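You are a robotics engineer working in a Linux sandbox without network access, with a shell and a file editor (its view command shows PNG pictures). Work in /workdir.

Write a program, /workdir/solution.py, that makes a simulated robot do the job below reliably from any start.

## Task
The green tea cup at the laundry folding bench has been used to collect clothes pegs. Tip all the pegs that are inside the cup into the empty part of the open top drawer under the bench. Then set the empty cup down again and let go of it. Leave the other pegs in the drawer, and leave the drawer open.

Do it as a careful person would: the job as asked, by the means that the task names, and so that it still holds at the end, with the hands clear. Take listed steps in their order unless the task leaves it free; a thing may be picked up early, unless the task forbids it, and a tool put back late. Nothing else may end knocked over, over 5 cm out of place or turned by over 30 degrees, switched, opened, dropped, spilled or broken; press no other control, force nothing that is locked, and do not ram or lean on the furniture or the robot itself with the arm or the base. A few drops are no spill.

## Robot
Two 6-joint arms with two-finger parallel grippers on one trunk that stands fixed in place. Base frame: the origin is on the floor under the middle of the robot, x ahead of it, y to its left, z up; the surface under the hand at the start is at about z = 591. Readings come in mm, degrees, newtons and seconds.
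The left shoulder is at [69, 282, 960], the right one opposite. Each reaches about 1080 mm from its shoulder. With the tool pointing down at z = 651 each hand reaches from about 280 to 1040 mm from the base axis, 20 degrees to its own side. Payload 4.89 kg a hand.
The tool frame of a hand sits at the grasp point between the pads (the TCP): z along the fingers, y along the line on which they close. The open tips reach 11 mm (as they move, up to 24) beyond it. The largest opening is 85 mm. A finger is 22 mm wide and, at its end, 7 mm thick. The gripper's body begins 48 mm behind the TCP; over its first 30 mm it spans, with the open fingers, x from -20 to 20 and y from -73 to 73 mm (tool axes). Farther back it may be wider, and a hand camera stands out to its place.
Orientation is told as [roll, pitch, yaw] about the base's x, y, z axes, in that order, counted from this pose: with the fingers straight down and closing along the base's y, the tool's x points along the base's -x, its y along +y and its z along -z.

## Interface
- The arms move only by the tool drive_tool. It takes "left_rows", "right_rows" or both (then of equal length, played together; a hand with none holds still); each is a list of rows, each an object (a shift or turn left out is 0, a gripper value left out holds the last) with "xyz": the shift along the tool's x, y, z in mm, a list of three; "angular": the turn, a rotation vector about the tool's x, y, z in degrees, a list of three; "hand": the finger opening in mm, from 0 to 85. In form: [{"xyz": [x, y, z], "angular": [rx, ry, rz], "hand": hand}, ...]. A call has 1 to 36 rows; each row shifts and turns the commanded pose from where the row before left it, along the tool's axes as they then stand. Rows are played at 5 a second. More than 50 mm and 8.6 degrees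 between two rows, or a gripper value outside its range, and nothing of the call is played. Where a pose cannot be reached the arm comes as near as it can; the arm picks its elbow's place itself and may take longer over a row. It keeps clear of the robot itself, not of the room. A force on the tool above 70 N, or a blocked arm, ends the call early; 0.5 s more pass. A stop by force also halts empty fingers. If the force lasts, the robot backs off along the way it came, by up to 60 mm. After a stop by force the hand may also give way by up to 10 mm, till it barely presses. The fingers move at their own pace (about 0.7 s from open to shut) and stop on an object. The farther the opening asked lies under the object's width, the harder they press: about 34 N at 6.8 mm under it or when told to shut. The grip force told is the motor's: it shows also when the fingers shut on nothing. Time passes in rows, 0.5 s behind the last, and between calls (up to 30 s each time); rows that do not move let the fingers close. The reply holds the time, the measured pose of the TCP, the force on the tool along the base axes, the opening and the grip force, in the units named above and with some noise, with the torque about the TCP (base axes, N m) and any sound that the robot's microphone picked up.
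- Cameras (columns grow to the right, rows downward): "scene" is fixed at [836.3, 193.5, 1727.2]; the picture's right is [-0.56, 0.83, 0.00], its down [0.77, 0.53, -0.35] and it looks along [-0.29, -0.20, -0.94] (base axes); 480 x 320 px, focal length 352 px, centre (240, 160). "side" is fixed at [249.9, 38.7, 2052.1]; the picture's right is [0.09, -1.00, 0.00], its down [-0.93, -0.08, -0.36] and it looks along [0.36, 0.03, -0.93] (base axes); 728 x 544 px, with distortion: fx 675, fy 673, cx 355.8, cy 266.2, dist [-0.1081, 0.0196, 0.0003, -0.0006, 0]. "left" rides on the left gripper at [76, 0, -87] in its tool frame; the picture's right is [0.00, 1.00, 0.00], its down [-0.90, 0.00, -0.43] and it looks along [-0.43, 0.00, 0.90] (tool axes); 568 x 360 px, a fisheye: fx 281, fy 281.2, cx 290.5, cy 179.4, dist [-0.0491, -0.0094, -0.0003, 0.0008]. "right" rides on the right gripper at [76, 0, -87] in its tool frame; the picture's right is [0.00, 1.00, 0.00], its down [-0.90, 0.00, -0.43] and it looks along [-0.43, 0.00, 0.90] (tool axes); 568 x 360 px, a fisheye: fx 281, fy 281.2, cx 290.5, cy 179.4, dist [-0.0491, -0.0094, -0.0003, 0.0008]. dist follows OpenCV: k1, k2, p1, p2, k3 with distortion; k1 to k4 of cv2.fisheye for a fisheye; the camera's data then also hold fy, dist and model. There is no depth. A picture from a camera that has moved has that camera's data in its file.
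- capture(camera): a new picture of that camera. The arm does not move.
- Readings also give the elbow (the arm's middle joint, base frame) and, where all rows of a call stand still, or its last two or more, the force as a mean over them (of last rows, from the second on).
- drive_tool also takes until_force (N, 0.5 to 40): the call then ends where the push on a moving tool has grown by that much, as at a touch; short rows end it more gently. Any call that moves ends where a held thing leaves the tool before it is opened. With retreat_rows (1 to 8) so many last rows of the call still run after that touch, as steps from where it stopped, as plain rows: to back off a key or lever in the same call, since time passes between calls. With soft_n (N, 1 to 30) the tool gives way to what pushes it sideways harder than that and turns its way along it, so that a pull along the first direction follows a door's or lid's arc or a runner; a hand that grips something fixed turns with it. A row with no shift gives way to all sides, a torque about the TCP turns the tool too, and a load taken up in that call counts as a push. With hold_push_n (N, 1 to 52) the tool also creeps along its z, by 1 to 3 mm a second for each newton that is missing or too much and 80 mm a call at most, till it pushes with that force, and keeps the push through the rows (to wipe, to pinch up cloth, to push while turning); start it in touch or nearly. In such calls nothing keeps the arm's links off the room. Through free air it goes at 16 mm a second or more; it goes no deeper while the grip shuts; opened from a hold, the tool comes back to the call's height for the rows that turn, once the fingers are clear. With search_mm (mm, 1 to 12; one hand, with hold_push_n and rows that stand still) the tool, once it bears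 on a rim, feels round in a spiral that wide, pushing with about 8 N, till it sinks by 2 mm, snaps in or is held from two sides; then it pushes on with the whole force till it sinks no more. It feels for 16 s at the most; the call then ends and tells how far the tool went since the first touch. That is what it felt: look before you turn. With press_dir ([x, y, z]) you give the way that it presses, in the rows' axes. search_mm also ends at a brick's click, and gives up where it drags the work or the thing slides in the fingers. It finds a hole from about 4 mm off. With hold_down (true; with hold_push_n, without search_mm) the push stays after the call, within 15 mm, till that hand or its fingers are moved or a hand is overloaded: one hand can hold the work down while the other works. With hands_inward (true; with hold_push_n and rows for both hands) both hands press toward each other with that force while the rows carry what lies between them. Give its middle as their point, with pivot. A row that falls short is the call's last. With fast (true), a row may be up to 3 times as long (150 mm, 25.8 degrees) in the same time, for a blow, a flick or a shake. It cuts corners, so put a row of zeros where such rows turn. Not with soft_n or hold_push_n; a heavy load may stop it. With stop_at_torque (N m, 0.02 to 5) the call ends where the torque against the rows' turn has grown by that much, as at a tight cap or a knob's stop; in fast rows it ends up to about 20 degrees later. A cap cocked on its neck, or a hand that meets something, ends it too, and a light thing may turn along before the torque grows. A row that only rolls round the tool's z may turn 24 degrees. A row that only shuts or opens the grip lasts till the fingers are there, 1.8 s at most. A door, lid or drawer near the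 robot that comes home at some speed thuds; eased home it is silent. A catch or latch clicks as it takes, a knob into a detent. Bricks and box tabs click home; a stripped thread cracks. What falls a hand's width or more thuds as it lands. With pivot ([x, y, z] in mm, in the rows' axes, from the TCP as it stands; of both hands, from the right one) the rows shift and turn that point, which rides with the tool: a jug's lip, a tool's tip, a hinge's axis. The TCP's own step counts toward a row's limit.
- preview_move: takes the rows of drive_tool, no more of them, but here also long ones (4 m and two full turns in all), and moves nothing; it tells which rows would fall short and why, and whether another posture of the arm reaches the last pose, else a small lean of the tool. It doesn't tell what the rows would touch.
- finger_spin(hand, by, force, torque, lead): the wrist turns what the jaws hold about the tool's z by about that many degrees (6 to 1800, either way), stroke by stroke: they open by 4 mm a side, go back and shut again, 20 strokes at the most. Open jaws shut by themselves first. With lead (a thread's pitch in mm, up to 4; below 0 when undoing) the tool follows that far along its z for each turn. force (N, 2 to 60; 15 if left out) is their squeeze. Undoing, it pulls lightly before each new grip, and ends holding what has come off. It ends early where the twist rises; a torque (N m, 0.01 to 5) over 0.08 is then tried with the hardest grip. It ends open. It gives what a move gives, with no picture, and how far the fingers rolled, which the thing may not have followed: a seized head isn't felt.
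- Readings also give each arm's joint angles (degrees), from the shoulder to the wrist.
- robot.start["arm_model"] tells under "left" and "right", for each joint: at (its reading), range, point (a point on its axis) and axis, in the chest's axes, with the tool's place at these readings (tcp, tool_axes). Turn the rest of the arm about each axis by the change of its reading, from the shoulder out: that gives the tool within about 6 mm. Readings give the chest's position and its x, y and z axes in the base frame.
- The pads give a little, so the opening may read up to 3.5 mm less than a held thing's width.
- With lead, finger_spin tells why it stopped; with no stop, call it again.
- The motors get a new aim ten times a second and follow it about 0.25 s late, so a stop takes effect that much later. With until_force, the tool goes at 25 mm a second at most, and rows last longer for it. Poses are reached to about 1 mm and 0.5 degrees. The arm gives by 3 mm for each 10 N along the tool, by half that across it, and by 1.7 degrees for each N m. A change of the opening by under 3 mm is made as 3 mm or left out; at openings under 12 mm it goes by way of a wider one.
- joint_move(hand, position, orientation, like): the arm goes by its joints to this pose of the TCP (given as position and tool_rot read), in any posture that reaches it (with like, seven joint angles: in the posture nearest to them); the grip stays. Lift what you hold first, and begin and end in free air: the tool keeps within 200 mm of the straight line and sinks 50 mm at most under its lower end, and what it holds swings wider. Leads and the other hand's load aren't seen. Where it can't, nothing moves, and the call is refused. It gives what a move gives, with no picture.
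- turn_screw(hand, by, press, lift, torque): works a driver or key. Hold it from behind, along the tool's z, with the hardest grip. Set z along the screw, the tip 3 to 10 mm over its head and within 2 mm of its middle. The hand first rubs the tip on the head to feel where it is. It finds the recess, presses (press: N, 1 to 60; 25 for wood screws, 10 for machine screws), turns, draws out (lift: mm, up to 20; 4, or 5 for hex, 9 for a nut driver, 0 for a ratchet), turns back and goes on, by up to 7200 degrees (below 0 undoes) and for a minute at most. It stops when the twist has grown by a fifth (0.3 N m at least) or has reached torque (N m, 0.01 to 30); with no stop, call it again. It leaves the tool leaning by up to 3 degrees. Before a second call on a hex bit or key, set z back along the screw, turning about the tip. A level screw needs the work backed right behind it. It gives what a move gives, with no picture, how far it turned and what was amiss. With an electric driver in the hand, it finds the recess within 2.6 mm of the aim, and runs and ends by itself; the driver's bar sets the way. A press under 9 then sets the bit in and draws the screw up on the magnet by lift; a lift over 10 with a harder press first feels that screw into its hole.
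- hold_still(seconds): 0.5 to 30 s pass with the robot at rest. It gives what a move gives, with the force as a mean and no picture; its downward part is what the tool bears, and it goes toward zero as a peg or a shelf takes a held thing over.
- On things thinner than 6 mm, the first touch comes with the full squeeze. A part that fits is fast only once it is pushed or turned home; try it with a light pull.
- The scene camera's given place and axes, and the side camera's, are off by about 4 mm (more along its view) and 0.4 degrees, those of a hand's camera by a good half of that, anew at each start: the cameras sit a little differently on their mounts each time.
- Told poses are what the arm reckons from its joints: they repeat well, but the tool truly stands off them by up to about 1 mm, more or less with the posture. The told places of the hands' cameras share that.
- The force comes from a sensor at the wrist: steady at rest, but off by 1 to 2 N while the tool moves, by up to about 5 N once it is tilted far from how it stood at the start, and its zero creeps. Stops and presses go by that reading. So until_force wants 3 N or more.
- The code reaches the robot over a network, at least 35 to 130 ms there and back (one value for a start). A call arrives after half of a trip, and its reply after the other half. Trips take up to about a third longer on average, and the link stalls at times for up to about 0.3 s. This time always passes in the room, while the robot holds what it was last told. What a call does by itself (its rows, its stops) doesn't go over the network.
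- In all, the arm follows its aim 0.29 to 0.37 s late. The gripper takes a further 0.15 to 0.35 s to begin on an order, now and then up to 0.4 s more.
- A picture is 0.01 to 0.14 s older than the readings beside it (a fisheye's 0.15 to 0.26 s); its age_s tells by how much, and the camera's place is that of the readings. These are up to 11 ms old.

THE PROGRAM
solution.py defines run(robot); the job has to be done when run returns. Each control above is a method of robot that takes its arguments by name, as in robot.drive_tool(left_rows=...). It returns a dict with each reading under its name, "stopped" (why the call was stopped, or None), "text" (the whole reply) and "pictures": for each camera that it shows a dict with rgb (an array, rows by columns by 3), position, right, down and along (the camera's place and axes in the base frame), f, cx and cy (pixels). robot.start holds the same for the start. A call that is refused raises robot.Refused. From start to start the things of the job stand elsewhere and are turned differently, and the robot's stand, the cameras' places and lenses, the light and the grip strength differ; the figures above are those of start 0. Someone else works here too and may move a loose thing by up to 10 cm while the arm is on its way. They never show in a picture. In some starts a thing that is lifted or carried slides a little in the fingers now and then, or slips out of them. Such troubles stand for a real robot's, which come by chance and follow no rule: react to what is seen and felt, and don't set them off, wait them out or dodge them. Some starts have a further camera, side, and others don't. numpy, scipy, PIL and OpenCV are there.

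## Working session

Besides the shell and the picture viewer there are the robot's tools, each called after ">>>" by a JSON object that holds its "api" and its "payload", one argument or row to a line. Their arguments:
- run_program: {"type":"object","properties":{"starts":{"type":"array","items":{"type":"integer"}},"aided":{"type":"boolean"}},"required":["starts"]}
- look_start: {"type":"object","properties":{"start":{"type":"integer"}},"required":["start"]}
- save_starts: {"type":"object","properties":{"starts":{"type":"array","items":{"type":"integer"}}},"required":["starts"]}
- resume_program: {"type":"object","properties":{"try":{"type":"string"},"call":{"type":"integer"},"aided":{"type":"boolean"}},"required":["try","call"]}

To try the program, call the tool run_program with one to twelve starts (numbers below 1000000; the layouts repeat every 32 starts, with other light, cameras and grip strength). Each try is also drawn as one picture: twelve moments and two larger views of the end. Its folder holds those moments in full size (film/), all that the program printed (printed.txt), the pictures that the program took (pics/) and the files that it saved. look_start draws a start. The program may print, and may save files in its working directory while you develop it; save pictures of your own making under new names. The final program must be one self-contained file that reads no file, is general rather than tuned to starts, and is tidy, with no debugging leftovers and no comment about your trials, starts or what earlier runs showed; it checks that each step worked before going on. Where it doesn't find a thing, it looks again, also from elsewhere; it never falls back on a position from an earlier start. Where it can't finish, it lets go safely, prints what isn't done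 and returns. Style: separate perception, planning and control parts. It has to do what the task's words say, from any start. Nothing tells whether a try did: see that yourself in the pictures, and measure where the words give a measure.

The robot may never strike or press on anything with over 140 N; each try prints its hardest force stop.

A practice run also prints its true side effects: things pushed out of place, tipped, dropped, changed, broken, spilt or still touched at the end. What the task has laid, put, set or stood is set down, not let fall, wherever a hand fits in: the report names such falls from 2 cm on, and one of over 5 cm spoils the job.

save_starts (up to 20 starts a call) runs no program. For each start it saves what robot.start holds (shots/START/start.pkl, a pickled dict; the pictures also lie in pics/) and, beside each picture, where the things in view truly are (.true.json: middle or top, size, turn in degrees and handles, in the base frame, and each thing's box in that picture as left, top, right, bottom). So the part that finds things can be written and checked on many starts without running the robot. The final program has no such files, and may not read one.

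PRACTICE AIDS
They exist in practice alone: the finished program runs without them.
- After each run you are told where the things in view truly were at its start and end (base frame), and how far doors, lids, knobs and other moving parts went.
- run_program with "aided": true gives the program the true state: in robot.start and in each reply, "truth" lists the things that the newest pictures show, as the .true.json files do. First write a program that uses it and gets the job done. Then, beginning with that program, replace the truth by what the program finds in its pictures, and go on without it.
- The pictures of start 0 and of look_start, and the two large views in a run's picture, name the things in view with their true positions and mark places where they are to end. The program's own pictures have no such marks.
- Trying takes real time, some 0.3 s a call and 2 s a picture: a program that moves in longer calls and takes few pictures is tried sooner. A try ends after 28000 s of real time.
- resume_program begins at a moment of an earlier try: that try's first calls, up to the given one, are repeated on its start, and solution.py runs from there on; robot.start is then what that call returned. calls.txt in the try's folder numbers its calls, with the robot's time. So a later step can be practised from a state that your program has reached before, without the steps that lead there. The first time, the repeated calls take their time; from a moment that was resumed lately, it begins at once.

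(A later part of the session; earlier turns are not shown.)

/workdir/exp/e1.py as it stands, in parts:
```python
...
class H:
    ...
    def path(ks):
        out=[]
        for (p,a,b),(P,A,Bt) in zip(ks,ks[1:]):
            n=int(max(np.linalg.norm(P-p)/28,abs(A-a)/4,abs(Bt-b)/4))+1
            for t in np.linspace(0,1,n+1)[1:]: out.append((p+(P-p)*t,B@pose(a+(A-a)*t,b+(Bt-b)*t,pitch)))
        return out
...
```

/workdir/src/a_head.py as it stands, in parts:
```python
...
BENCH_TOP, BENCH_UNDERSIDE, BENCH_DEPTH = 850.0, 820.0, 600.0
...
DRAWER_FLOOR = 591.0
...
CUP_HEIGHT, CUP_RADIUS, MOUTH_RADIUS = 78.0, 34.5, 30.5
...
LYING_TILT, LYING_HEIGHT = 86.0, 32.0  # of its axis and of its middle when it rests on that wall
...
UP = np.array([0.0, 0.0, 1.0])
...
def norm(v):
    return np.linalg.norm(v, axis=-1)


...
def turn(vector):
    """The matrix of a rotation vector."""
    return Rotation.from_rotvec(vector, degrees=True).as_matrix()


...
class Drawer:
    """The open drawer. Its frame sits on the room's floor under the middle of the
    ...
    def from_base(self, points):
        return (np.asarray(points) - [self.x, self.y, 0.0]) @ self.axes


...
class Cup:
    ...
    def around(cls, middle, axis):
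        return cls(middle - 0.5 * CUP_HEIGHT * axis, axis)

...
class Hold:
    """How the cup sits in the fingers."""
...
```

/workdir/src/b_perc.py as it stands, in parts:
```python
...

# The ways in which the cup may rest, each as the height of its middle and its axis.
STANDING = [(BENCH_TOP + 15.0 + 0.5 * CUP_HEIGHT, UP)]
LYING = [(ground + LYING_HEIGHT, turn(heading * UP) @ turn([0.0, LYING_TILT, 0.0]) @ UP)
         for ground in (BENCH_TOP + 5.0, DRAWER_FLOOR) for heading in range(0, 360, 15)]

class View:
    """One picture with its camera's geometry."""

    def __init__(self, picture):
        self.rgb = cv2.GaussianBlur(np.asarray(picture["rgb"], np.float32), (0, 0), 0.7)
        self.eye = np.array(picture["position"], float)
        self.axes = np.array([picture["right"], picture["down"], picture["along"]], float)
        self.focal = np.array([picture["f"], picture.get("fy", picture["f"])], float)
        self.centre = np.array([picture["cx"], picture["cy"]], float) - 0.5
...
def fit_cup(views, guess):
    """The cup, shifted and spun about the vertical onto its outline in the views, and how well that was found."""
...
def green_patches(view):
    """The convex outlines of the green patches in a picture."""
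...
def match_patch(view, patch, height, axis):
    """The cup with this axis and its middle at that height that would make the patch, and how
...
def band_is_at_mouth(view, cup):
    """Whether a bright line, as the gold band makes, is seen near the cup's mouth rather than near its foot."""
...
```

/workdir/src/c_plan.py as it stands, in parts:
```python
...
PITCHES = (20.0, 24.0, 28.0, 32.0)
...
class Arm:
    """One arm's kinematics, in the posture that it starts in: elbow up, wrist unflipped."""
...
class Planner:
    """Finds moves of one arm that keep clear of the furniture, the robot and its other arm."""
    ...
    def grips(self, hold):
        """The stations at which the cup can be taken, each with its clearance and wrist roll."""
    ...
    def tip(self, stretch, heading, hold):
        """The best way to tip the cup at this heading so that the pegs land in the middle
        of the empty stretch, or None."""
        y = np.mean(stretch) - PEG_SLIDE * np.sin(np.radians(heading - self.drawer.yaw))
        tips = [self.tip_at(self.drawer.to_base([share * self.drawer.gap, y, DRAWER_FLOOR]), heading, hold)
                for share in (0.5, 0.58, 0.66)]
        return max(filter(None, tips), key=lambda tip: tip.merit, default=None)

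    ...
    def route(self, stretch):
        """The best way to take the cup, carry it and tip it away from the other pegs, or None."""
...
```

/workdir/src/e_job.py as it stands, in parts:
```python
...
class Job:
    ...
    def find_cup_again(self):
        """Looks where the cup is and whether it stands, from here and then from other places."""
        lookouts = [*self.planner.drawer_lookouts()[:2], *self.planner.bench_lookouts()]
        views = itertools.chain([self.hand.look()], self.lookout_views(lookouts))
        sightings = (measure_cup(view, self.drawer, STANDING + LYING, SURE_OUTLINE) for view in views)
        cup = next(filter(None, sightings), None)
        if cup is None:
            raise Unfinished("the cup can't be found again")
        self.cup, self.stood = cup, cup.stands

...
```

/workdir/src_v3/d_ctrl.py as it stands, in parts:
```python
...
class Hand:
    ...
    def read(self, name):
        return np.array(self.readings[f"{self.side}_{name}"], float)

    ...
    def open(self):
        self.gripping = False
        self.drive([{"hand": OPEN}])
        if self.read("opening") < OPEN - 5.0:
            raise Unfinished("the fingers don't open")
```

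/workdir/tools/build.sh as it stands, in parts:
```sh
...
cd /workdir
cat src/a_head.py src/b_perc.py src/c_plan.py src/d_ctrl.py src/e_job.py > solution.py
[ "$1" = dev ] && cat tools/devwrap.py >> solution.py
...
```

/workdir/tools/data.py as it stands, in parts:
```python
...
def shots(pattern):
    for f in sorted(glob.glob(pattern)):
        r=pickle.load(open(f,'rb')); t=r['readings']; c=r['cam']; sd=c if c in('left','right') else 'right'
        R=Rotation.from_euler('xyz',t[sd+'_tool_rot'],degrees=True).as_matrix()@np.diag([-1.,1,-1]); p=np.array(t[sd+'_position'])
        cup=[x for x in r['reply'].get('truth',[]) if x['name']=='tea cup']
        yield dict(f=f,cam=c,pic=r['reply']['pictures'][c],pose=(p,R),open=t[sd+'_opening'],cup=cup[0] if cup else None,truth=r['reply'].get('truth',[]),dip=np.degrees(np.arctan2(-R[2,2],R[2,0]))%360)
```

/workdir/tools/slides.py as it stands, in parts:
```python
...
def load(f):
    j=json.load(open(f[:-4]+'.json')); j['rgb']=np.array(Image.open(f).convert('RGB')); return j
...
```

View /workdir/runs/024_start3/film.png

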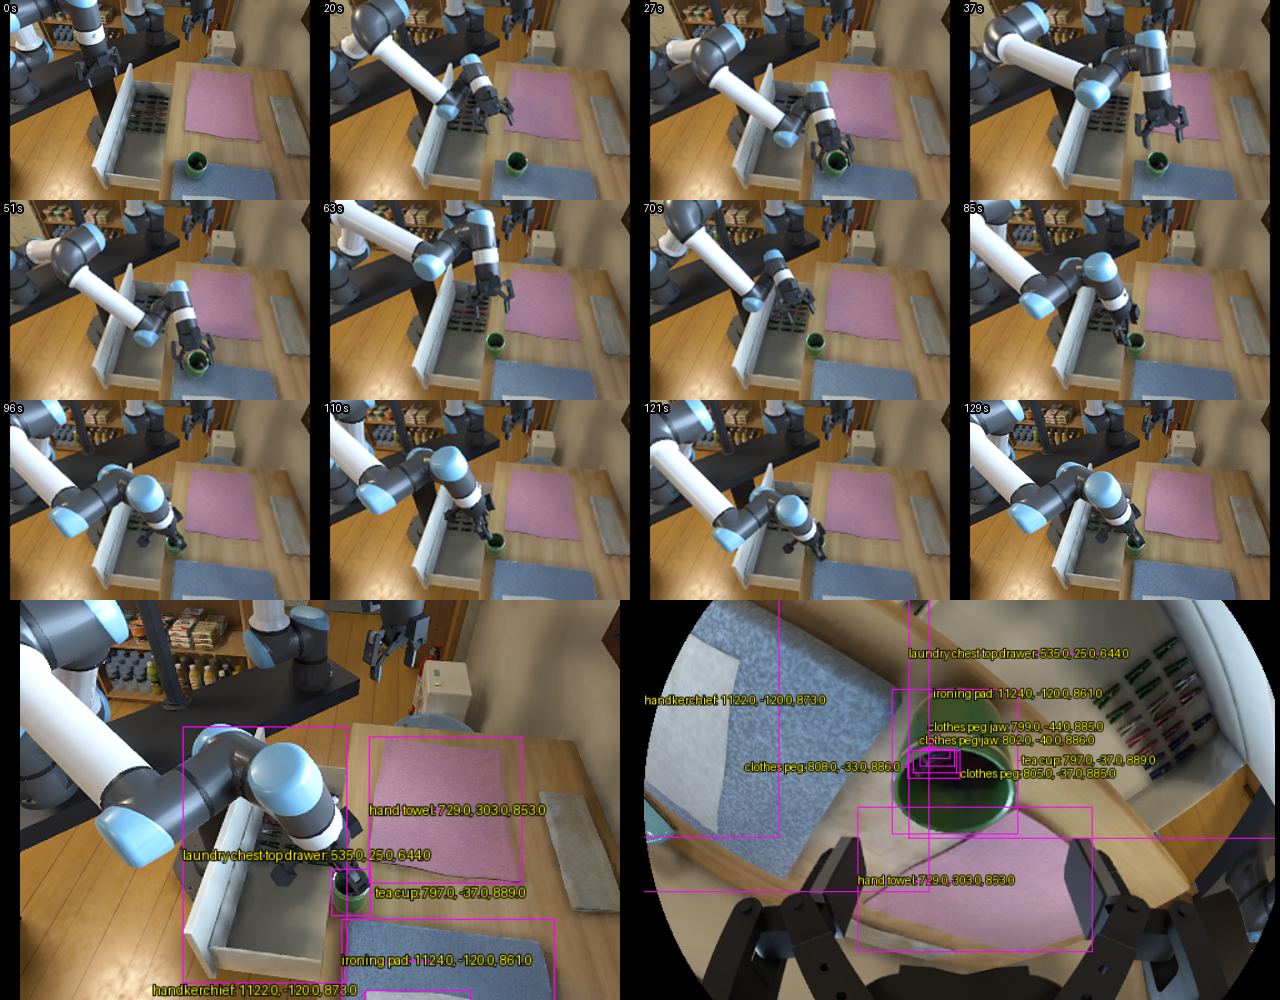

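```bash
cd /workdir && cat > tools/t50.py <<'EOF'
import sys,pickle; sys.path.insert(0,'tools'); import data
exec(open('src/a_head.py').read()+open('src/b_perc.py').read()+open('src/c_plan.py').read())
np.set_printoptions(precision=0,suppress=True,linewidth=220)
r='runs/024_start9'
s=pickle.load(open(r+'/start.pkl','rb')); A,O=Arm(s,'right'),Arm(s,'left'); d=Drawer(489,-91,45.1,269)
for m in ([1027.9,-25.6,909.7],[1027.9,-25.6,911.5],[1024,-27,911],[1020.9,-26.8,904]):
    cup=Cup.around(np.array(m),UP); P=Planner(A,O,d,cup); q=P.route((-272,0))
    print(m, None if q is None else (q.hold.pitch,q.grip,len(q.carry),q.tip.down[0],q.tip.clearance))
    for p in PITCHES:
        g=P.grips(Hold(p)); print('  ',p,[(int(x[0][3]),int(x[1]),int(x[2])) for x in g])
EOF
OMP_NUM_THREADS=1 python3 tools/t50.py; cat tools/data.py; cat tools/t42.py; diff src_v3/c_plan.py src/c_plan.py
```

```text
[1027.9, -25.6, 909.7] (28.0, array([1026.,  -25.,  917.,   -6.,   28.]), 3, array([656., -38., 977., -45.,  90.]), np.float64(17.88261322326784))
   20.0 [(34, 16, 171), (36, 17, 170), (38, 19, 169), (40, 20, 167), (42, 21, 166), (44, 23, 165), (46, 24, 164), (48, 24, 163), (50, 24, 161), (52, 23, 160), (54, 22, 158), (56, 20, 156), (58, 19, 155), (60, 17, 153)]
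   24.0 [(-10, 14, -166), (-8, 16, -167), (-6, 18, -168), (-4, 18, -169), (-2, 16, -171), (0, 15, -172), (30, 15, 171), (32, 17, 170), (34, 18, 169), (36, 19, 168), (38, 21, 167), (40, 22, 165), (42, 24, 164), (44, 26, 163), (46, 26, 161), (48, 25, 160), (50, 25, 158), (52, 24, 157), (54, 23, 155), (56, 22, 153), (58, 20, 151), (60, 19, 149), (62, 17, 147)]
   28.0 [(-12, 17, -162), (-10, 19, -164), (-8, 21, -165), (-6, 21, -167), (-4, 19, -168), (-2, 18, -169), (0, 16, -171), (2, 15, -172), (30, 17, 170), (32, 18, 169), (34, 20, 168), (36, 21, 166), (38, 23, 165), (40, 25, 163), (42, 27, 162), (44, 27, 160), (46, 26, 159), (48, 26, 157), (50, 25, 156), (52, 24, 154), (54, 23, 152), (56, 22, 150), (58, 21, 148), (60, 19, 146), (62, 17, 143)]
   32.0 [(-12, 16, -161), (-10, 19, -162), (-8, 20, -164), (-6, 22, -165), (-4, 21, -167), (-2, 19, -168), (0, 18, -169), (2, 16, -171), (4, 14, -172), (28, 16, 171), (30, 18, 169), (32, 20, 168), (34, 21, 166), (36, 23, 165), (38, 25, 163), (40, 27, 162), (42, 27, 160), (44, 26, 158), (46, 26, 157), (48, 25, 155), (50, 24, 153), (52, 23, 151), (54, 22, 149), (56, 21, 147), (58, 20, 145), (60, 18, 143), (62, 16, 140)]
[1027.9, -25.6, 911.5] (28.0, array([1026.,  -25.,  918.,   -6.,   28.]), 3, array([656., -38., 977., -45.,  90.]), np.float64(17.88261322326784))
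   20.0 [(34, 16, 171), (36, 17, 170), (38, 19, 169), (40, 20, 167), (42, 21, 166), (44, 23, 165), (46, 24, 164), (48, 24, 163), (50, 24, 161), (52, 23, 160), (54, 22, 158), (56, 20, 156), (58, 19, 155), (60, 17, 153)]
   24.0 [(-10, 16, -166), (-8, 18, -167), (-6, 19, -168), (-4, 18, -169), (-2, 16, -171), (0, 15, -172), (30, 15, 171), (32, 17, 170), (34, 18, 169), (36, 19, 168), (38, 21, 167), (40, 22, 165), (42, 24, 164), (44, 26, 163), (46, 26, 161), (48, 26, 160), (50, 25, 158), (52, 24, 157), (54, 23, 155), (56, 22, 153), (58, 20, 151), (60, 19, 149), (62, 17, 147)]
   28.0 [(-12, 17, -162), (-10, 19, -164), (-8, 21, -165), (-6, 21, -167), (-4, 19, -168), (-2, 18, -169), (0, 16, -171), (2, 15, -172), (30, 17, 170), (32, 18, 169), (34, 20, 168), (36, 21, 166), (38, 23, 165), (40, 25, 163), (42, 27, 162), (44, 27, 160), (46, 26, 159), (48, 26, 157), (50, 25, 156), (52, 24, 154), (54, 23, 152), (56, 22, 150), (58, 21, 148), (60, 19, 146), (62, 17, 143)]
   32.0 [(-12, 16, -161), (-10, 18, -162), (-8, 20, -164), (-6, 22, -165), (-4, 21, -167), (-2, 19, -168), (0, 18, -169), (2, 16, -171), (4, 14, -172), (28, 16, 171), (30, 18, 169), (32, 20, 168), (34, 21, 166), (36, 23, 165), (38, 25, 163), (40, 27, 162), (42, 27, 160), (44, 26, 158), (46, 26, 157), (48, 25, 155), (50, 24, 153), (52, 23, 151), (54, 22, 149), (56, 21, 147), (58, 20, 145), (60, 18, 143), (62, 16, 140)]
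[1024, -27, 911] (28.0, array([1023.,  -27.,  918.,   -8.,   28.]), 3, array([656., -38., 977., -45.,  90.]), np.float64(17.88261322326784))
   20.0 [(-2, 11, -172), (34, 16, 171), (36, 17, 170), (38, 19, 169), (40, 20, 167), (42, 21, 166), (44, 23, 165), (46, 24, 164), (48, 24, 163), (50, 24, 161), (52, 24, 160), (54, 23, 158), (56, 22, 156), (58, 21, 155), (60, 19, 153), (62, 17, 151)]
   24.0 [(-14, 15, -163), (-12, 16, -164), (-10, 17, -166), (-8, 19, -167), (-6, 19, -168), (-4, 18, -169), (-2, 16, -171), (0, 15, -172), (30, 15, 171), (32, 17, 170), (34, 18, 169), (36, 19, 168), (38, 21, 167), (40, 22, 165), (42, 24, 164), (44, 26, 163), (46, 27, 161), (48, 27, 160), (50, 26, 158), (52, 25, 156), (54, 24, 155), (56, 23, 153), (58, 22, 151), (60, 21, 149), (62, 19, 147), (64, 17, 144)]
   28.0 [(-14, 17, -161), (-12, 19, -162), (-10, 21, -164), (-8, 22, -165), (-6, 21, -167), (-4, 19, -168), (-2, 18, -169), (0, 16, -171), (2, 15, -172), (30, 17, 170), (32, 18, 169), (34, 20, 168), (36, 21, 166), (38, 23, 165), (40, 25, 163), (42, 27, 162), (44, 28, 160), (46, 27, 159), (48, 27, 157), (50, 26, 155), (52, 25, 154), (54, 24, 152), (56, 23, 150), (58, 22, 148), (60, 21, 145), (62, 20, 143), (64, 18, 141)]
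   32.0 [(-14, 16, -159), (-12, 19, -161), (-10, 20, -162), (-8, 22, -164), (-6, 23, -165), (-4, 21, -167), (-2, 19, -168), (0, 17, -170), (2, 16, -171), (4, 14, -172), (28, 16, 171), (30, 18, 169), (32, 20, 168), (34, 21, 166), (36, 23, 165), (38, 25, 163), (40, 27, 162), (42, 28, 160), (44, 27, 158), (46, 27, 157), (48, 26, 155), (50, 25, 153), (52, 25, 151), (54, 24, 149), (56, 23, 147), (58, 22, 145), (60, 20, 143), (62, 19, 140), (64, 17, 138)]
[1020.9, -26.8, 904] (28.0, array([1019.,  -27.,  911.,   -8.,   28.]), 3, array([656., -38., 977., -45.,  90.]), np.float64(17.88261322326784))
   20.0 [(34, 16, 171), (36, 17, 170), (38, 19, 169), (40, 20, 167), (42, 21, 166), (44, 23, 165), (46, 24, 164), (48, 24, 163), (50, 24, 161), (52, 24, 160), (54, 24, 158), (56, 23, 156), (58, 22, 155), (60, 20, 153), (62, 19, 151), (64, 17, 148)]
   24.0 [(-12, 10, -164), (-10, 12, -166), (-8, 14, -167), (-6, 17, -168), (-4, 18, -169), (-2, 16, -170), (0, 15, -172), (30, 15, 171), (32, 17, 170), (34, 18, 169), (36, 19, 168), (38, 21, 167), (40, 22, 165), (42, 24, 164), (44, 26, 163), (46, 27, 161), (48, 27, 160), (50, 27, 158), (52, 26, 156), (54, 25, 155), (56, 24, 153), (58, 23, 151), (60, 22, 149), (62, 20, 147), (64, 19, 144), (66, 17, 142)]
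   28.0 [(-16, 16, -159), (-14, 18, -161), (-12, 20, -162), (-10, 22, -164), (-8, 23, -165), (-6, 21, -167), (-4, 19, -168), (-2, 18, -169), (0, 16, -170), (2, 15, -172), (30, 17, 170), (32, 18, 169), (34, 20, 168), (36, 21, 166), (38, 23, 165), (40, 25, 163), (42, 27, 162), (44, 28, 160), (46, 28, 159), (48, 27, 157), (50, 27, 155), (52, 26, 154), (54, 25, 152), (56, 24, 150), (58, 23, 148), (60, 22, 146), (62, 21, 143), (64, 19, 141), (66, 17, 138)]
   32.0 [(-16, 16, -157), (-14, 18, -159), (-12, 20, -160), (-10, 22, -162), (-8, 23, -164), (-6, 23, -165), (-4, 21, -167), (-2, 19, -168), (0, 18, -169), (2, 16, -171), (4, 14, -172), (28, 16, 171), (30, 18, 169), (32, 20, 168), (34, 21, 166), (36, 23, 165), (38, 25, 163), (40, 27, 162), (42, 29, 160), (44, 28, 158), (46, 28, 157), (48, 27, 155), (50, 26, 153), (52, 26, 151), (54, 25, 149), (56, 24, 147), (58, 23, 145), (60, 22, 143), (62, 20, 140), (64, 19, 138), (66, 16, 135)]
import pickle,glob,numpy as np
from scipy.spatial.transform import Rotation
def shots(pattern):
    for f in sorted(glob.glob(pattern)):
        r=pickle.load(open(f,'rb')); t=r['readings']; c=r['cam']; sd=c if c in('left','right') else 'right'
        R=Rotation.from_euler('xyz',t[sd+'_tool_rot'],degrees=True).as_matrix()@np.diag([-1.,1,-1]); p=np.array(t[sd+'_position'])
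        cup=[x for x in r['reply'].get('truth',[]) if x['name']=='tea cup']
        yield dict(f=f,cam=c,pic=r['reply']['pictures'][c],pose=(p,R),open=t[sd+'_opening'],cup=cup[0] if cup else None,truth=r['reply'].get('truth',[]),dip=np.degrees(np.arctan2(-R[2,2],R[2,0]))%360)
import sys,time,os,pickle; sys.path.insert(0,'tools'); sys.path.insert(0,'/workdir')
from cam import load,truth,frame
exec(open('src/a_head.py').read()+open('src/b_perc.py').read()+open('src/c_plan.py').read())
np.set_printoptions(precision=0,suppress=True,linewidth=200)
out=[]
for i in map(int,sys.argv[1:]):
    s=load(i); o,B=frame(i); p=o+28*B[:,0]; d=Drawer(p[0],p[1],np.degrees(np.arctan2(B[1,0],B[0,0])),274.)
    cup=Cup(np.array(truth(i)['tea cup']['centre'])-39*UP,UP)
    P=Planner(Arm(s,'right'),Arm(s,'left'),d,cup); t=time.time(); r=P.route((-272,5)); t=time.time()-t
    out.append('%d: p%.0f h%s tilt %.0f rise %.0f cl %.0f rows %d+%d %.1fs'%(i,r.hold.pitch,np.array([c[3] for c in r.carry]),r.carry[1][4]-r.hold.pitch,r.carry[1][2]-r.carry[0][2],P.path_clearance(r.carry,r.hold),len(between(r.carry[:2])),len(between(r.carry[1:])),t))
print('\n'.join(out))
182c182
<         if cup is not None:  # whatever it stands on may spread out around it
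---
>         if cup is not None and cup.stands:  # whatever it stands on may spread out around it
212c212
<     def transit(self, joints, pose):
---
>     def transit(self, joints, pose, margin):
214c214
<         an arc as is clear, also of the cup; None if there is none."""
---
>         an arc as is clear by the margin, also of the cup; None if there is none."""
227c227
<             if clearance.min() >= min(AMPLE_CLEARANCE, clearance[0] - 2.0, clearance[-1] - 2.0) > 0.0:
---
>             if clearance.min() >= min(margin, clearance[0] - 2.0, clearance[-1] - 2.0) > 0.0:
284,285c284,286
<         """The clearest of a few ways from the lifted cup to above the drawer, and its clearance.
<         The long way has the hand spin round over the drawer, as the wrist can't roll past its stop."""
---
>         """A way from the lifted cup to above the drawer, and its clearance. Up to the bench's edge
>         the cup stays as low and upright as is clear. The long way has the hand spin round over
>         the drawer, as the wrist can't roll past its stop."""
291,295c292,295
<         ways = []
<         for share, rise, tilt in itertools.product((0.3, 0.6), (10.0, 50.0), (10.0, 30.0)):
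<             via = lifted + share * np.r_[ends[0][:3] - lifted[:3], wrap(ends[0][3] - lifted[3]), 0.0]
<             via[2], via[4] = lifted[2] + rise, hold.pitch + tilt
<             ways.append([lifted, via, *ends])
---
>         first, last = self.drawer.from_base([lifted[:3], above[:3]])[:, 0] - self.drawer.gap - CUP_RADIUS
>         shift = max(first, 0.0) / (max(first, 0.0) - last) * (above - lifted)[:2]
>         ways = [[lifted, lifted + [*shift, rise, 0.0, tilt], *ends]
>                 for rise in (0.0, 50.0) for tilt in (0.0, 6.0, 12.0, 20.0, 30.0)]
319a320,340
> 
>     def rescue(self, route):
>         """The way to take the cup from where it lies and to join the route above the drawer,
>         or None. Its mouth is raised with the lift as far as the arm can, to keep the pegs in."""
>         hold, heading = route.hold, angle_about(UP, np.eye(3)[0], self.cup.axis)
>         rise = LIFT + 10.0 + max(0.0, BENCH_TOP + LYING_HEIGHT - self.cup.middle[2])
>         for skew, righting in itertools.product((0.0, -10.0, 10.0), (24.0, 12.0, 0.0)):
>             grip = placing(hold.cup_at().middle, self.cup.middle, heading + skew, hold.pitch + LYING_TILT)
>             lifted = grip + [0.0, 0.0, rise, 0.0, -righting]
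>             way_in = [moved(grip, *LOOK), moved(grip, *NEAR), moved(grip, up=10.0), lifted]
>             if self.path_clearance(way_in) > LEAST_CLEARANCE:
>                 for long_way in (False, True):
>                     carry, clearance = self.carry(lifted, route.tip.down[0], hold, long_way)
>                     if clearance > LEAST_CLEARANCE:
>                         return Route(hold, grip, carry, route.tip)
>         return None
> 
>     def way_up(self, station):
>         """The station high above this one to which the empty hand has the clearest way."""
>         ends = [np.r_[station[:2], max(station[2], BENCH_TOP + 220.0), station[3], dip] for dip in (50.0, 70.0, 90.0)]
>         return max(ends, key=lambda end: min(self.path_clearance([moved(station, up=20.0), end]), AMPLE_CLEARANCE))
```

```bash
cd /workdir && ls runs/020_start426 runs/020_start426/film | head -40; cat runs/020_start426/calls.txt | head -40; ls runs | wc -l; grep -l "reach_round_cup False" runs/*/log.txt | tr '\n' ' '
```

```text
runs/020_start426:
calls.txt
film
film.png
pics
printed.txt
solution.py

runs/020_start426/film:
00_0s.png
01_11s.png
02_19s.png
03_25s.png
04_34s.png
05_46s.png
06_46s.png
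07_54s.png
08_59s.png
09_65s.png
10_75s.png
11_75s.png
1 10.7 s drive_tool
2 10.7 s capture
3 18.7 s drive_tool
4 18.8 s capture
5 22.5 s drive_tool
6 22.6 s capture
7 25.1 s drive_tool
8 25.2 s capture
9 27.1 s drive_tool
10 29.0 s drive_tool
11 29.0 s capture
12 33.8 s drive_tool
13 33.8 s capture
14 37.9 s drive_tool
15 45.8 s drive_tool
16 47.2 s drive_tool
17 47.3 s capture
18 54.2 s drive_tool
19 54.3 s capture
20 59.5 s drive_tool
21 59.5 s capture
22 61.1 s drive_tool
23 63.6 s drive_tool
24 64.6 s hold_still
25 65.9 s drive_tool
26 68.8 s drive_tool
27 68.8 s capture
28 75.1 s drive_tool
29 75.2 s capture
152
runs/014_start3/log.txt runs/014_start4/log.txt runs/014_start7/log.txt runs/015_start18/log.txt runs/024_start3/log.txt 
```

```bash
cd /workdir && cat > tools/t51.py <<'EOF'
# catalogue of hand pictures with truth in which the fingers are open
import sys,glob,os; sys.path.insert(0,'tools'); import data,numpy as np
for r in sorted(glob.glob('runs/02[1-9]_*')):
    out=[]
    for s in data.shots(r+'/0*_right.pkl'):
        c=s['cup']
        if c and s['open']>80 and (abs(c['centre'][2]-911)>4 or c.get('tilt',0)>10):
            out.append('%s:z%d/t%d'%(os.path.basename(s['f'])[:3],c['centre'][2],c.get('tilt',0)))
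    print(r,' '.join(out))
print(c)
EOF
python3 tools/t51.py
```

```text
runs/021_start0 015:z621/t88 018:z621/t88 021:z621/t88 024:z621/t88 028:z621/t88
runs/021_start1 014:z881/t88 017:z881/t88 020:z881/t88 022:z881/t88 024:z881/t88
runs/021_start11 015:z882/t87 018:z882/t87 020:z882/t87 022:z882/t87 026:z882/t87 028:z882/t87
runs/021_start13 014:z881/t88 017:z881/t88 019:z881/t88 021:z881/t88 025:z881/t88 027:z881/t88
runs/021_start17 014:z621/t88 017:z621/t88 019:z621/t88 021:z621/t88 025:z621/t88 027:z621/t88
runs/021_start2 014:z621/t88 017:z621/t88 020:z621/t88 023:z621/t88 025:z621/t88
runs/021_start22 014:z881/t88 017:z881/t88 020:z881/t88
runs/021_start4 015:z882/t84 018:z882/t84 021:z882/t84 023:z882/t84
runs/021_start6 014:z881/t88 017:z881/t88 019:z881/t88 021:z881/t88 025:z881/t88 027:z881/t88
runs/021_start8 015:z881/t88 018:z881/t88 021:z881/t88 024:z881/t88 028:z881/t88 030:z881/t88
runs/022_start1 
runs/022_start11 
runs/022_start13 014:z881/t88
runs/022_start17 014:z881/t88
runs/022_start22 014:z889/t0
runs/022_start4 015:z881/t88 019:z881/t88 023:z881/t88
runs/022_start6 
runs/022_start8 016:z881/t88
runs/023_start11 015:z882/t87 018:z882/t87 020:z882/t87 022:z882/t87
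runs/023_start13 014:z882/t83
runs/023_start17 014:z881/t88 017:z881/t88 019:z881/t88 021:z881/t88
runs/023_start22 014:z889/t0
runs/023_start4 015:z881/t88 018:z881/t88 020:z881/t88 022:z881/t88
runs/023_start6 014:z881/t88 017:z881/t88 019:z881/t88 021:z881/t88
runs/024_start10 
runs/024_start12 015:z621/t88 017:z621/t88
runs/024_start22 014:z882/t83 017:z882/t83 019:z882/t83 021:z882/t83
runs/024_start3 030:z889/t0 032:z889/t0 035:z889/t0 037:z889/t0 039:z889/t0 041:z889/t0 043:z889/t0 045:z889/t0 047:z889/t0 050:z889/t0 052:z889/t0 054:z889/t0 057:z889/t0 059:z889/t0
runs/024_start5 
runs/024_start7 014:z635/t15 016:z635/t15
runs/024_start8 015:z881/t88 018:z881/t88 020:z881/t88 022:z881/t88
runs/024_start9 
{'name': 'tea cup', 'centre': [1024.0, -27.0, 911.0], 'size': [68.0, 65.0, 78.0], 'yaw': 68.0, 'tilt': 0, 'foot_top_z': [872.0, 950.0]}
```

```bash
cd /workdir && cat > tools/t52.py <<'EOF'
import sys,glob,os,pickle; sys.path.insert(0,'tools'); import data
exec(open('src/a_head.py').read()+open('src/b_perc.py').read())
def best(view,d,postures):
    b=(0,None)
    for patch,(h,a) in itertools.product(list(green_patches(view)),postures):
        cup,o=match_patch(view,patch,h,a)
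        near,far=(d.gap,d.gap+BENCH_DEPTH) if h>BENCH_TOP else (0.,d.gap)
        if o>b[0] and near<d.from_base(cup.middle)[0]<far: b=(o,cup)
    return b
rows=[]
for r in sys.argv[1:]:
    L=[l for l in open(r+'/log.txt') if l.startswith('fit_drawer')][-1].split(); d=Drawer(*map(float,L[1:5]))
    for s in data.shots(r+'/0*_right.pkl'):
        c=s['cup']
        if not c or s['open']<80 or norm(s['pose'][0]-c['centre'])<40: continue
        v=View(s['pic']); res=[]
        for P in ([(889.,UP),(911.,UP)],LYING):
            o,cup=best(v,d,P)
            if o<0.4: res+=[0,0,999]; continue
            if not cup.stands and not band_is_at_mouth(v,cup): cup=Cup.around(cup.middle,cup.axis*[-1,-1,1.])
            cup,f=fit_cup([v],cup); res+=[o,f[0],norm(cup.middle-c['centre'])]
        rows.append((s['f'],c['centre'][2],c.get('tilt',0),norm(v.eye-c['centre']),s['dip'],*res))
pickle.dump(rows,open('exp/post_%s.pkl'%os.path.basename(sys.argv[1]),'wb'))
EOF
(OMP_NUM_THREADS=1 python3 tools/t52.py runs/021_* runs/022_* &  OMP_NUM_THREADS=1 python3 tools/t52.py runs/023_* runs/024_*; wait) ; python3 - <<'EOF'
import pickle,glob
rows=sum([pickle.load(open(f,'rb')) for f in glob.glob('/workdir/exp/post_*.pkl')],[])
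for name,sel in (('lying',lambda r:r[2]>45),('bare',lambda r:r[2]<45 and r[1]<900),('pad',lambda r:r[2]<45 and r[1]>900)):
    R=[r for r in rows if sel(r)]; print(name,len(R))
    for r in R:
        ov=r[5]-r[8]; fo=r[6]-r[9]
        if name=='pad' and (ov>0.02 and fo>0.1 or max(r[5],r[8])<0.6): continue
        print('  %s z%d d%.0f dip%.0f | S %.2f %.2f e%.0f | L %.2f %.2f e%.0f'%(r[0][5:-10],r[1],r[3],r[4],*r[5:]))
EOF
```

```text
lying 79
  023_start11/015 z882 d313 dip50 | S 0.80 0.45 e27 | L 0.92 0.70 e4
  023_start11/018 z882 d243 dip114 | S 0.74 0.47 e16 | L 0.86 0.85 e7
  023_start11/020 z882 d209 dip114 | S 0.72 0.48 e16 | L 0.87 0.73 e7
  023_start13/014 z882 d313 dip50 | S 0.75 0.62 e43 | L 0.76 0.63 e4
  023_start17/014 z881 d307 dip50 | S 0.83 0.48 e12 | L 0.90 0.65 e6
  023_start17/017 z881 d247 dip106 | S 0.75 0.40 e15 | L 0.86 0.85 e3
  023_start17/019 z881 d207 dip106 | S 0.71 0.37 e15 | L 0.85 0.75 e4
  023_start4/015 z881 d311 dip50 | S 0.83 0.45 e23 | L 0.91 0.83 e4
  023_start4/018 z881 d241 dip114 | S 0.75 0.33 e29 | L 0.89 0.80 e2
  023_start4/020 z881 d203 dip114 | S 0.71 0.30 e23 | L 0.88 0.85 e2
  023_start6/014 z881 d310 dip50 | S 0.82 0.40 e11 | L 0.89 0.77 e6
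  023_start6/017 z881 d242 dip114 | S 0.74 0.52 e14 | L 0.87 0.72 e4
  023_start6/019 z881 d201 dip114 | S 0.70 0.53 e12 | L 0.86 0.87 e4
  024_start12/015 z621 d608 dip50 | S 0.00 0.00 e999 | L 0.00 0.00 e999
  024_start12/017 z621 d525 dip90 | S 0.00 0.00 e999 | L 0.76 0.58 e11
  024_start22/014 z882 d310 dip50 | S 0.81 0.48 e37 | L 0.96 0.77 e6
  024_start22/017 z882 d245 dip114 | S 0.76 0.48 e20 | L 0.92 0.87 e7
  024_start22/019 z882 d209 dip114 | S 0.73 0.53 e18 | L 0.91 0.83 e7
  024_start8/015 z881 d306 dip50 | S 0.83 0.40 e21 | L 0.93 0.72 e7
  024_start8/018 z881 d244 dip114 | S 0.73 0.43 e13 | L 0.87 0.80 e4
  024_start8/020 z881 d203 dip114 | S 0.68 0.40 e13 | L 0.85 0.77 e3
  021_start0/015 z621 d611 dip56 | S 0.00 0.00 e999 | L 0.90 0.70 e9
  021_start0/018 z621 d522 dip90 | S 0.00 0.00 e999 | L 0.91 0.78 e4
  021_start0/021 z621 d685 dip90 | S 0.00 0.00 e999 | L 0.92 0.72 e7
  021_start0/024 z621 d624 dip45 | S 0.00 0.00 e999 | L 0.90 0.95 e4
  021_start0/028 z621 d623 dip45 | S 0.00 0.00 e999 | L 0.42 0.63 e268
  021_start1/014 z881 d324 dip49 | S 0.78 0.40 e39 | L 0.91 0.55 e9
  021_start1/017 z881 d356 dip90 | S 0.66 0.35 e21 | L 0.88 0.68 e4
  021_start1/020 z881 d555 dip90 | S 0.00 0.00 e999 | L 0.44 0.47 e464
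  021_start1/022 z881 d357 dip45 | S 0.77 0.47 e26 | L 0.90 0.65 e7
  021_start1/024 z881 d418 dip45 | S 0.71 0.50 e31 | L 0.78 0.72 e10
  021_start11/015 z882 d322 dip53 | S 0.80 0.47 e31 | L 0.92 0.70 e3
  021_start11/018 z882 d328 dip90 | S 0.68 0.42 e45 | L 0.89 0.80 e5
  021_start11/020 z882 d312 dip90 | S 0.70 0.32 e42 | L 0.89 0.78 e5
  021_start11/022 z882 d342 dip45 | S 0.80 0.55 e37 | L 0.92 0.78 e4
  021_start11/026 z882 d341 dip45 | S 0.81 0.55 e29 | L 0.92 0.72 e5
  021_start11/028 z882 d419 dip45 | S 0.72 0.52 e14 | L 0.81 0.73 e7
  021_start13/014 z881 d329 dip52 | S 0.78 0.42 e15 | L 0.86 0.92 e6
  021_start13/017 z881 d347 dip90 | S 0.61 0.43 e40 | L 0.73 0.72 e7
  021_start13/019 z881 d331 dip90 | S 0.64 0.32 e7 | L 0.77 0.73 e5
  021_start13/021 z881 d352 dip45 | S 0.78 0.52 e21 | L 0.83 0.88 e6
  021_start13/025 z881 d352 dip45 | S 0.77 0.42 e31 | L 0.85 0.88 e5
  021_start13/027 z881 d420 dip45 | S 0.67 0.57 e9 | L 0.72 0.70 e8
  021_start17/014 z621 d600 dip78 | S 0.00 0.00 e999 | L 0.70 0.70 e3
  021_start17/017 z621 d551 dip90 | S 0.00 0.00 e999 | L 0.68 0.82 e7
  021_start17/019 z621 d549 dip90 | S 0.00 0.00 e999 | L 0.80 0.75 e10
  021_start17/021 z621 d615 dip45 | S 0.00 0.00 e999 | L 0.44 0.37 e10
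  021_start17/025 z621 d697 dip45 | S 0.00 0.00 e999 | L 0.00 0.00 e999
  021_start17/027 z621 d615 dip45 | S 0.00 0.00 e999 | L 0.68 0.55 e8
  021_start2/014 z621 d620 dip68 | S 0.00 0.00 e999 | L 0.86 0.83 e3
  021_start2/017 z621 d571 dip90 | S 0.00 0.00 e999 | L 0.90 0.67 e12
  021_start2/020 z621 d582 dip90 | S 0.00 0.00 e999 | L 0.82 0.85 e6
  021_start2/023 z621 d641 dip45 | S 0.00 0.00 e999 | L 0.00 0.00 e999
  021_start2/025 z621 d648 dip45 | S 0.00 0.00 e999 | L 0.00 0.00 e999
  021_start22/014 z881 d324 dip49 | S 0.82 0.47 e39 | L 0.96 0.88 e8
  021_start22/017 z881 d360 dip90 | S 0.67 0.40 e59 | L 0.90 0.78 e8
  021_start22/020 z881 d545 dip90 | S 0.00 0.00 e999 | L 0.00 0.00 e999
  021_start4/015 z882 d327 dip53 | S 0.81 0.40 e31 | L 0.93 0.70 e6
  021_start4/018 z882 d343 dip90 | S 0.66 0.42 e44 | L 0.87 0.67 e7
  021_start4/021 z882 d528 dip90 | S 0.00 0.00 e999 | L 0.00 0.00 e999
  021_start4/023 z882 d662 dip45 | S 0.00 0.00 e999 | L 0.00 0.00 e999
  021_start6/014 z881 d322 dip56 | S 0.80 0.43 e21 | L 0.90 0.63 e5
  021_start6/017 z881 d320 dip90 | S 0.67 0.42 e33 | L 0.87 0.67 e6
  021_start6/019 z881 d306 dip90 | S 0.69 0.43 e41 | L 0.86 0.58 e6
  021_start6/021 z881 d340 dip45 | S 0.81 0.47 e25 | L 0.90 0.73 e6
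  021_start6/025 z881 d412 dip45 | S 0.00 0.00 e999 | L 0.00 0.00 e999
  021_start6/027 z881 d341 dip45 | S 0.81 0.45 e11 | L 0.90 0.80 e4
  021_start8/015 z881 d322 dip53 | S 0.82 0.47 e26 | L 0.92 0.73 e5
  021_start8/018 z881 d328 dip90 | S 0.69 0.40 e19 | L 0.88 0.63 e6
  021_start8/021 z881 d520 dip90 | S 0.00 0.00 e999 | L 0.46 0.30 e13
  021_start8/024 z881 d343 dip45 | S 0.82 0.47 e15 | L 0.93 0.70 e5
  021_start8/028 z881 d344 dip45 | S 0.83 0.48 e17 | L 0.93 0.78 e6
  021_start8/030 z881 d416 dip45 | S 0.83 0.62 e12 | L 0.86 0.50 e12
  022_start13/014 z881 d309 dip35 | S 0.79 0.48 e25 | L 0.83 0.97 e5
  022_start17/014 z881 d295 dip27 | S 0.74 0.55 e41 | L 0.84 0.70 e5
  022_start4/015 z881 d290 dip28 | S 0.77 0.57 e14 | L 0.86 0.67 e8
  022_start4/019 z881 d359 dip45 | S 0.78 0.40 e6 | L 0.91 0.70 e4
  022_start4/023 z881 d278 dip20 | S 0.68 0.40 e27 | L 0.84 0.85 e6
  022_start8/016 z881 d282 dip28 | S 0.78 0.50 e31 | L 0.92 0.73 e7
bare 16
  023_start22/014 z889 d295 dip70 | S 0.96 0.90 e5 | L 0.81 0.48 e9
  024_start3/030 z889 d298 dip50 | S 0.95 0.80 e11 | L 0.82 0.43 e12
  024_start3/032 z889 d230 dip20 | S 0.96 0.67 e8 | L 0.87 0.57 e25
  024_start3/035 z889 d228 dip110 | S 0.90 0.78 e5 | L 0.81 0.60 e16
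  024_start3/037 z889 d191 dip110 | S 0.92 0.92 e3 | L 0.83 0.58 e12
  024_start3/039 z889 d230 dip110 | S 0.91 0.88 e2 | L 0.83 0.63 e14
  024_start3/041 z889 d194 dip110 | S 0.93 0.87 e3 | L 0.84 0.58 e13
  024_start3/043 z889 d232 dip110 | S 0.92 0.93 e3 | L 0.84 0.63 e13
  024_start3/045 z889 d194 dip110 | S 0.91 0.72 e2 | L 0.84 0.52 e14
  024_start3/050 z889 d236 dip110 | S 0.94 0.93 e3 | L 0.84 0.57 e12
  024_start3/052 z889 d195 dip110 | S 0.92 0.80 e4 | L 0.85 0.52 e13
  024_start3/057 z889 d238 dip110 | S 0.92 0.78 e3 | L 0.85 0.53 e15
  024_start3/059 z889 d193 dip110 | S 0.91 0.87 e3 | L 0.85 0.55 e13
  024_start7/014 z635 d606 dip50 | S 0.00 0.00 e999 | L 0.00 0.00 e999
  024_start7/016 z635 d576 dip90 | S 0.00 0.00 e999 | L 0.83 0.78 e25
  022_start22/014 z889 d333 dip28 | S 0.96 0.72 e5 | L 0.90 0.67 e20
pad 124
  023_start11/003 z911 d378 dip90 | S 0.45 0.23 e22 | L 0.60 0.40 e564
  023_start11/041 z911 d257 dip38 | S 0.95 0.73 e6 | L 0.80 0.65 e42
  023_start17/002 z911 d324 dip90 | S 0.91 0.33 e18 | L 0.82 0.30 e38
  023_start17/042 z911 d324 dip90 | S 0.85 0.32 e28 | L 0.87 0.32 e39
  023_start6/046 z911 d431 dip90 | S 0.90 0.38 e29 | L 0.86 0.43 e28
  024_start10/002 z911 d318 dip90 | S 0.71 0.32 e30 | L 0.76 0.28 e35
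  024_start10/041 z911 d313 dip90 | S 0.77 0.35 e26 | L 0.81 0.33 e34
  024_start12/003 z911 d312 dip90 | S 0.76 0.33 e30 | L 0.80 0.38 e39
  024_start12/005 z911 d226 dip20 | S 0.96 0.65 e3 | L 0.86 0.68 e59
  024_start22/006 z911 d209 dip28 | S 0.96 0.70 e1 | L 0.76 0.60 e40
  024_start22/041 z911 d392 dip90 | S 0.45 0.22 e21 | L 0.60 0.55 e520
  024_start3/003 z911 d335 dip90 | S 0.87 0.32 e27 | L 0.85 0.32 e41
  024_start5/002 z911 d335 dip90 | S 0.63 0.22 e25 | L 0.66 0.25 e31
  024_start5/004 z911 d236 dip24 | S 0.97 0.78 e5 | L 0.85 0.68 e51
  024_start5/028 z911 d333 dip90 | S 0.47 0.17 e28 | L 0.72 0.42 e541
  024_start7/002 z911 d317 dip90 | S 0.81 0.37 e32 | L 0.86 0.32 e37
  024_start8/003 z911 d339 dip90 | S 0.85 0.40 e29 | L 0.84 0.33 e39
  024_start8/043 z911 d342 dip90 | S 0.84 0.45 e39 | L 0.84 0.37 e39
  024_start9/002 z911 d366 dip90 | S 0.59 0.27 e23 | L 0.67 0.20 e35
  021_start0/003 z911 d351 dip90 | S 0.79 0.43 e31 | L 0.83 0.33 e29
  021_start1/004 z911 d237 dip28 | S 0.96 0.65 e3 | L 0.77 0.62 e37
  021_start17/002 z911 d324 dip90 | S 0.91 0.37 e18 | L 0.82 0.40 e39
  021_start2/002 z911 d343 dip90 | S 0.78 0.25 e24 | L 0.82 0.25 e29
  021_start6/002 z911 d405 dip90 | S 0.00 0.00 e999 | L 0.60 0.50 e589
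  021_start8/003 z911 d339 dip90 | S 0.85 0.38 e28 | L 0.84 0.35 e38
  022_start1/039 z911 d245 dip40 | S 0.95 0.60 e8 | L 0.82 0.67 e38
  022_start1/041 z911 d367 dip90 | S 0.70 0.27 e25 | L 0.79 0.22 e33
  022_start17/002 z911 d323 dip90 | S 0.90 0.28 e15 | L 0.82 0.32 e39
  022_start4/003 z911 d412 dip90 | S 0.00 0.00 e999 | L 0.63 0.47 e579
  022_start8/003 z911 d339 dip90 | S 0.84 0.45 e32 | L 0.84 0.35 e40
```

```bash
cd /workdir && python3 - <<'EOF'
p='src/b_perc.py'; s=open(p).read()
old=s[s.index("# The ways in which the cup may rest"):s.index("class View:")]
new='''# The ways in which the cup may rest, each as the height of its middle and its axis: at first it
# stands on the bench or on something flat there; once out of the hand, it may also lie or be in the drawer.
STANDING = [(BENCH_TOP + 15.0 + 0.5 * CUP_HEIGHT, UP)]
RESTING = [(BENCH_TOP + rise + 0.5 * CUP_HEIGHT, UP) for rise in (0.0, 20.0)] + [
    (ground + LYING_HEIGHT, turn(heading * UP) @ turn([0.0, LYING_TILT, 0.0]) @ UP)
    for ground in (BENCH_TOP + 5.0, DRAWER_FLOOR) for heading in range(0, 360, 15)]


'''
s=s.replace(old,new); open(p,'w').write(s)
p='src/e_job.py'; s=open(p).read()
s=s.replace("STANDING + LYING","RESTING"); open(p,'w').write(s)
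EOF
grep -n "LYING\b\|RESTING" src/*.py; python3 tools/fbuild.py 3=sliplift 22=drop0.6 14=drop0.55 15=drop0.75 16=drop0.8 19=drop0.65
```

```text
src/b_perc.py:9:RESTING = [(BENCH_TOP + rise + 0.5 * CUP_HEIGHT, UP) for rise in (0.0, 20.0)] + [
src/e_job.py:76:        sightings = (measure_cup(view, self.drawer, RESTING, SURE_OUTLINE) for view in views)
src/e_job.py:134:        cup = measure_cup(far, self.drawer, RESTING if self.home else STANDING)
1276 solution.py
```

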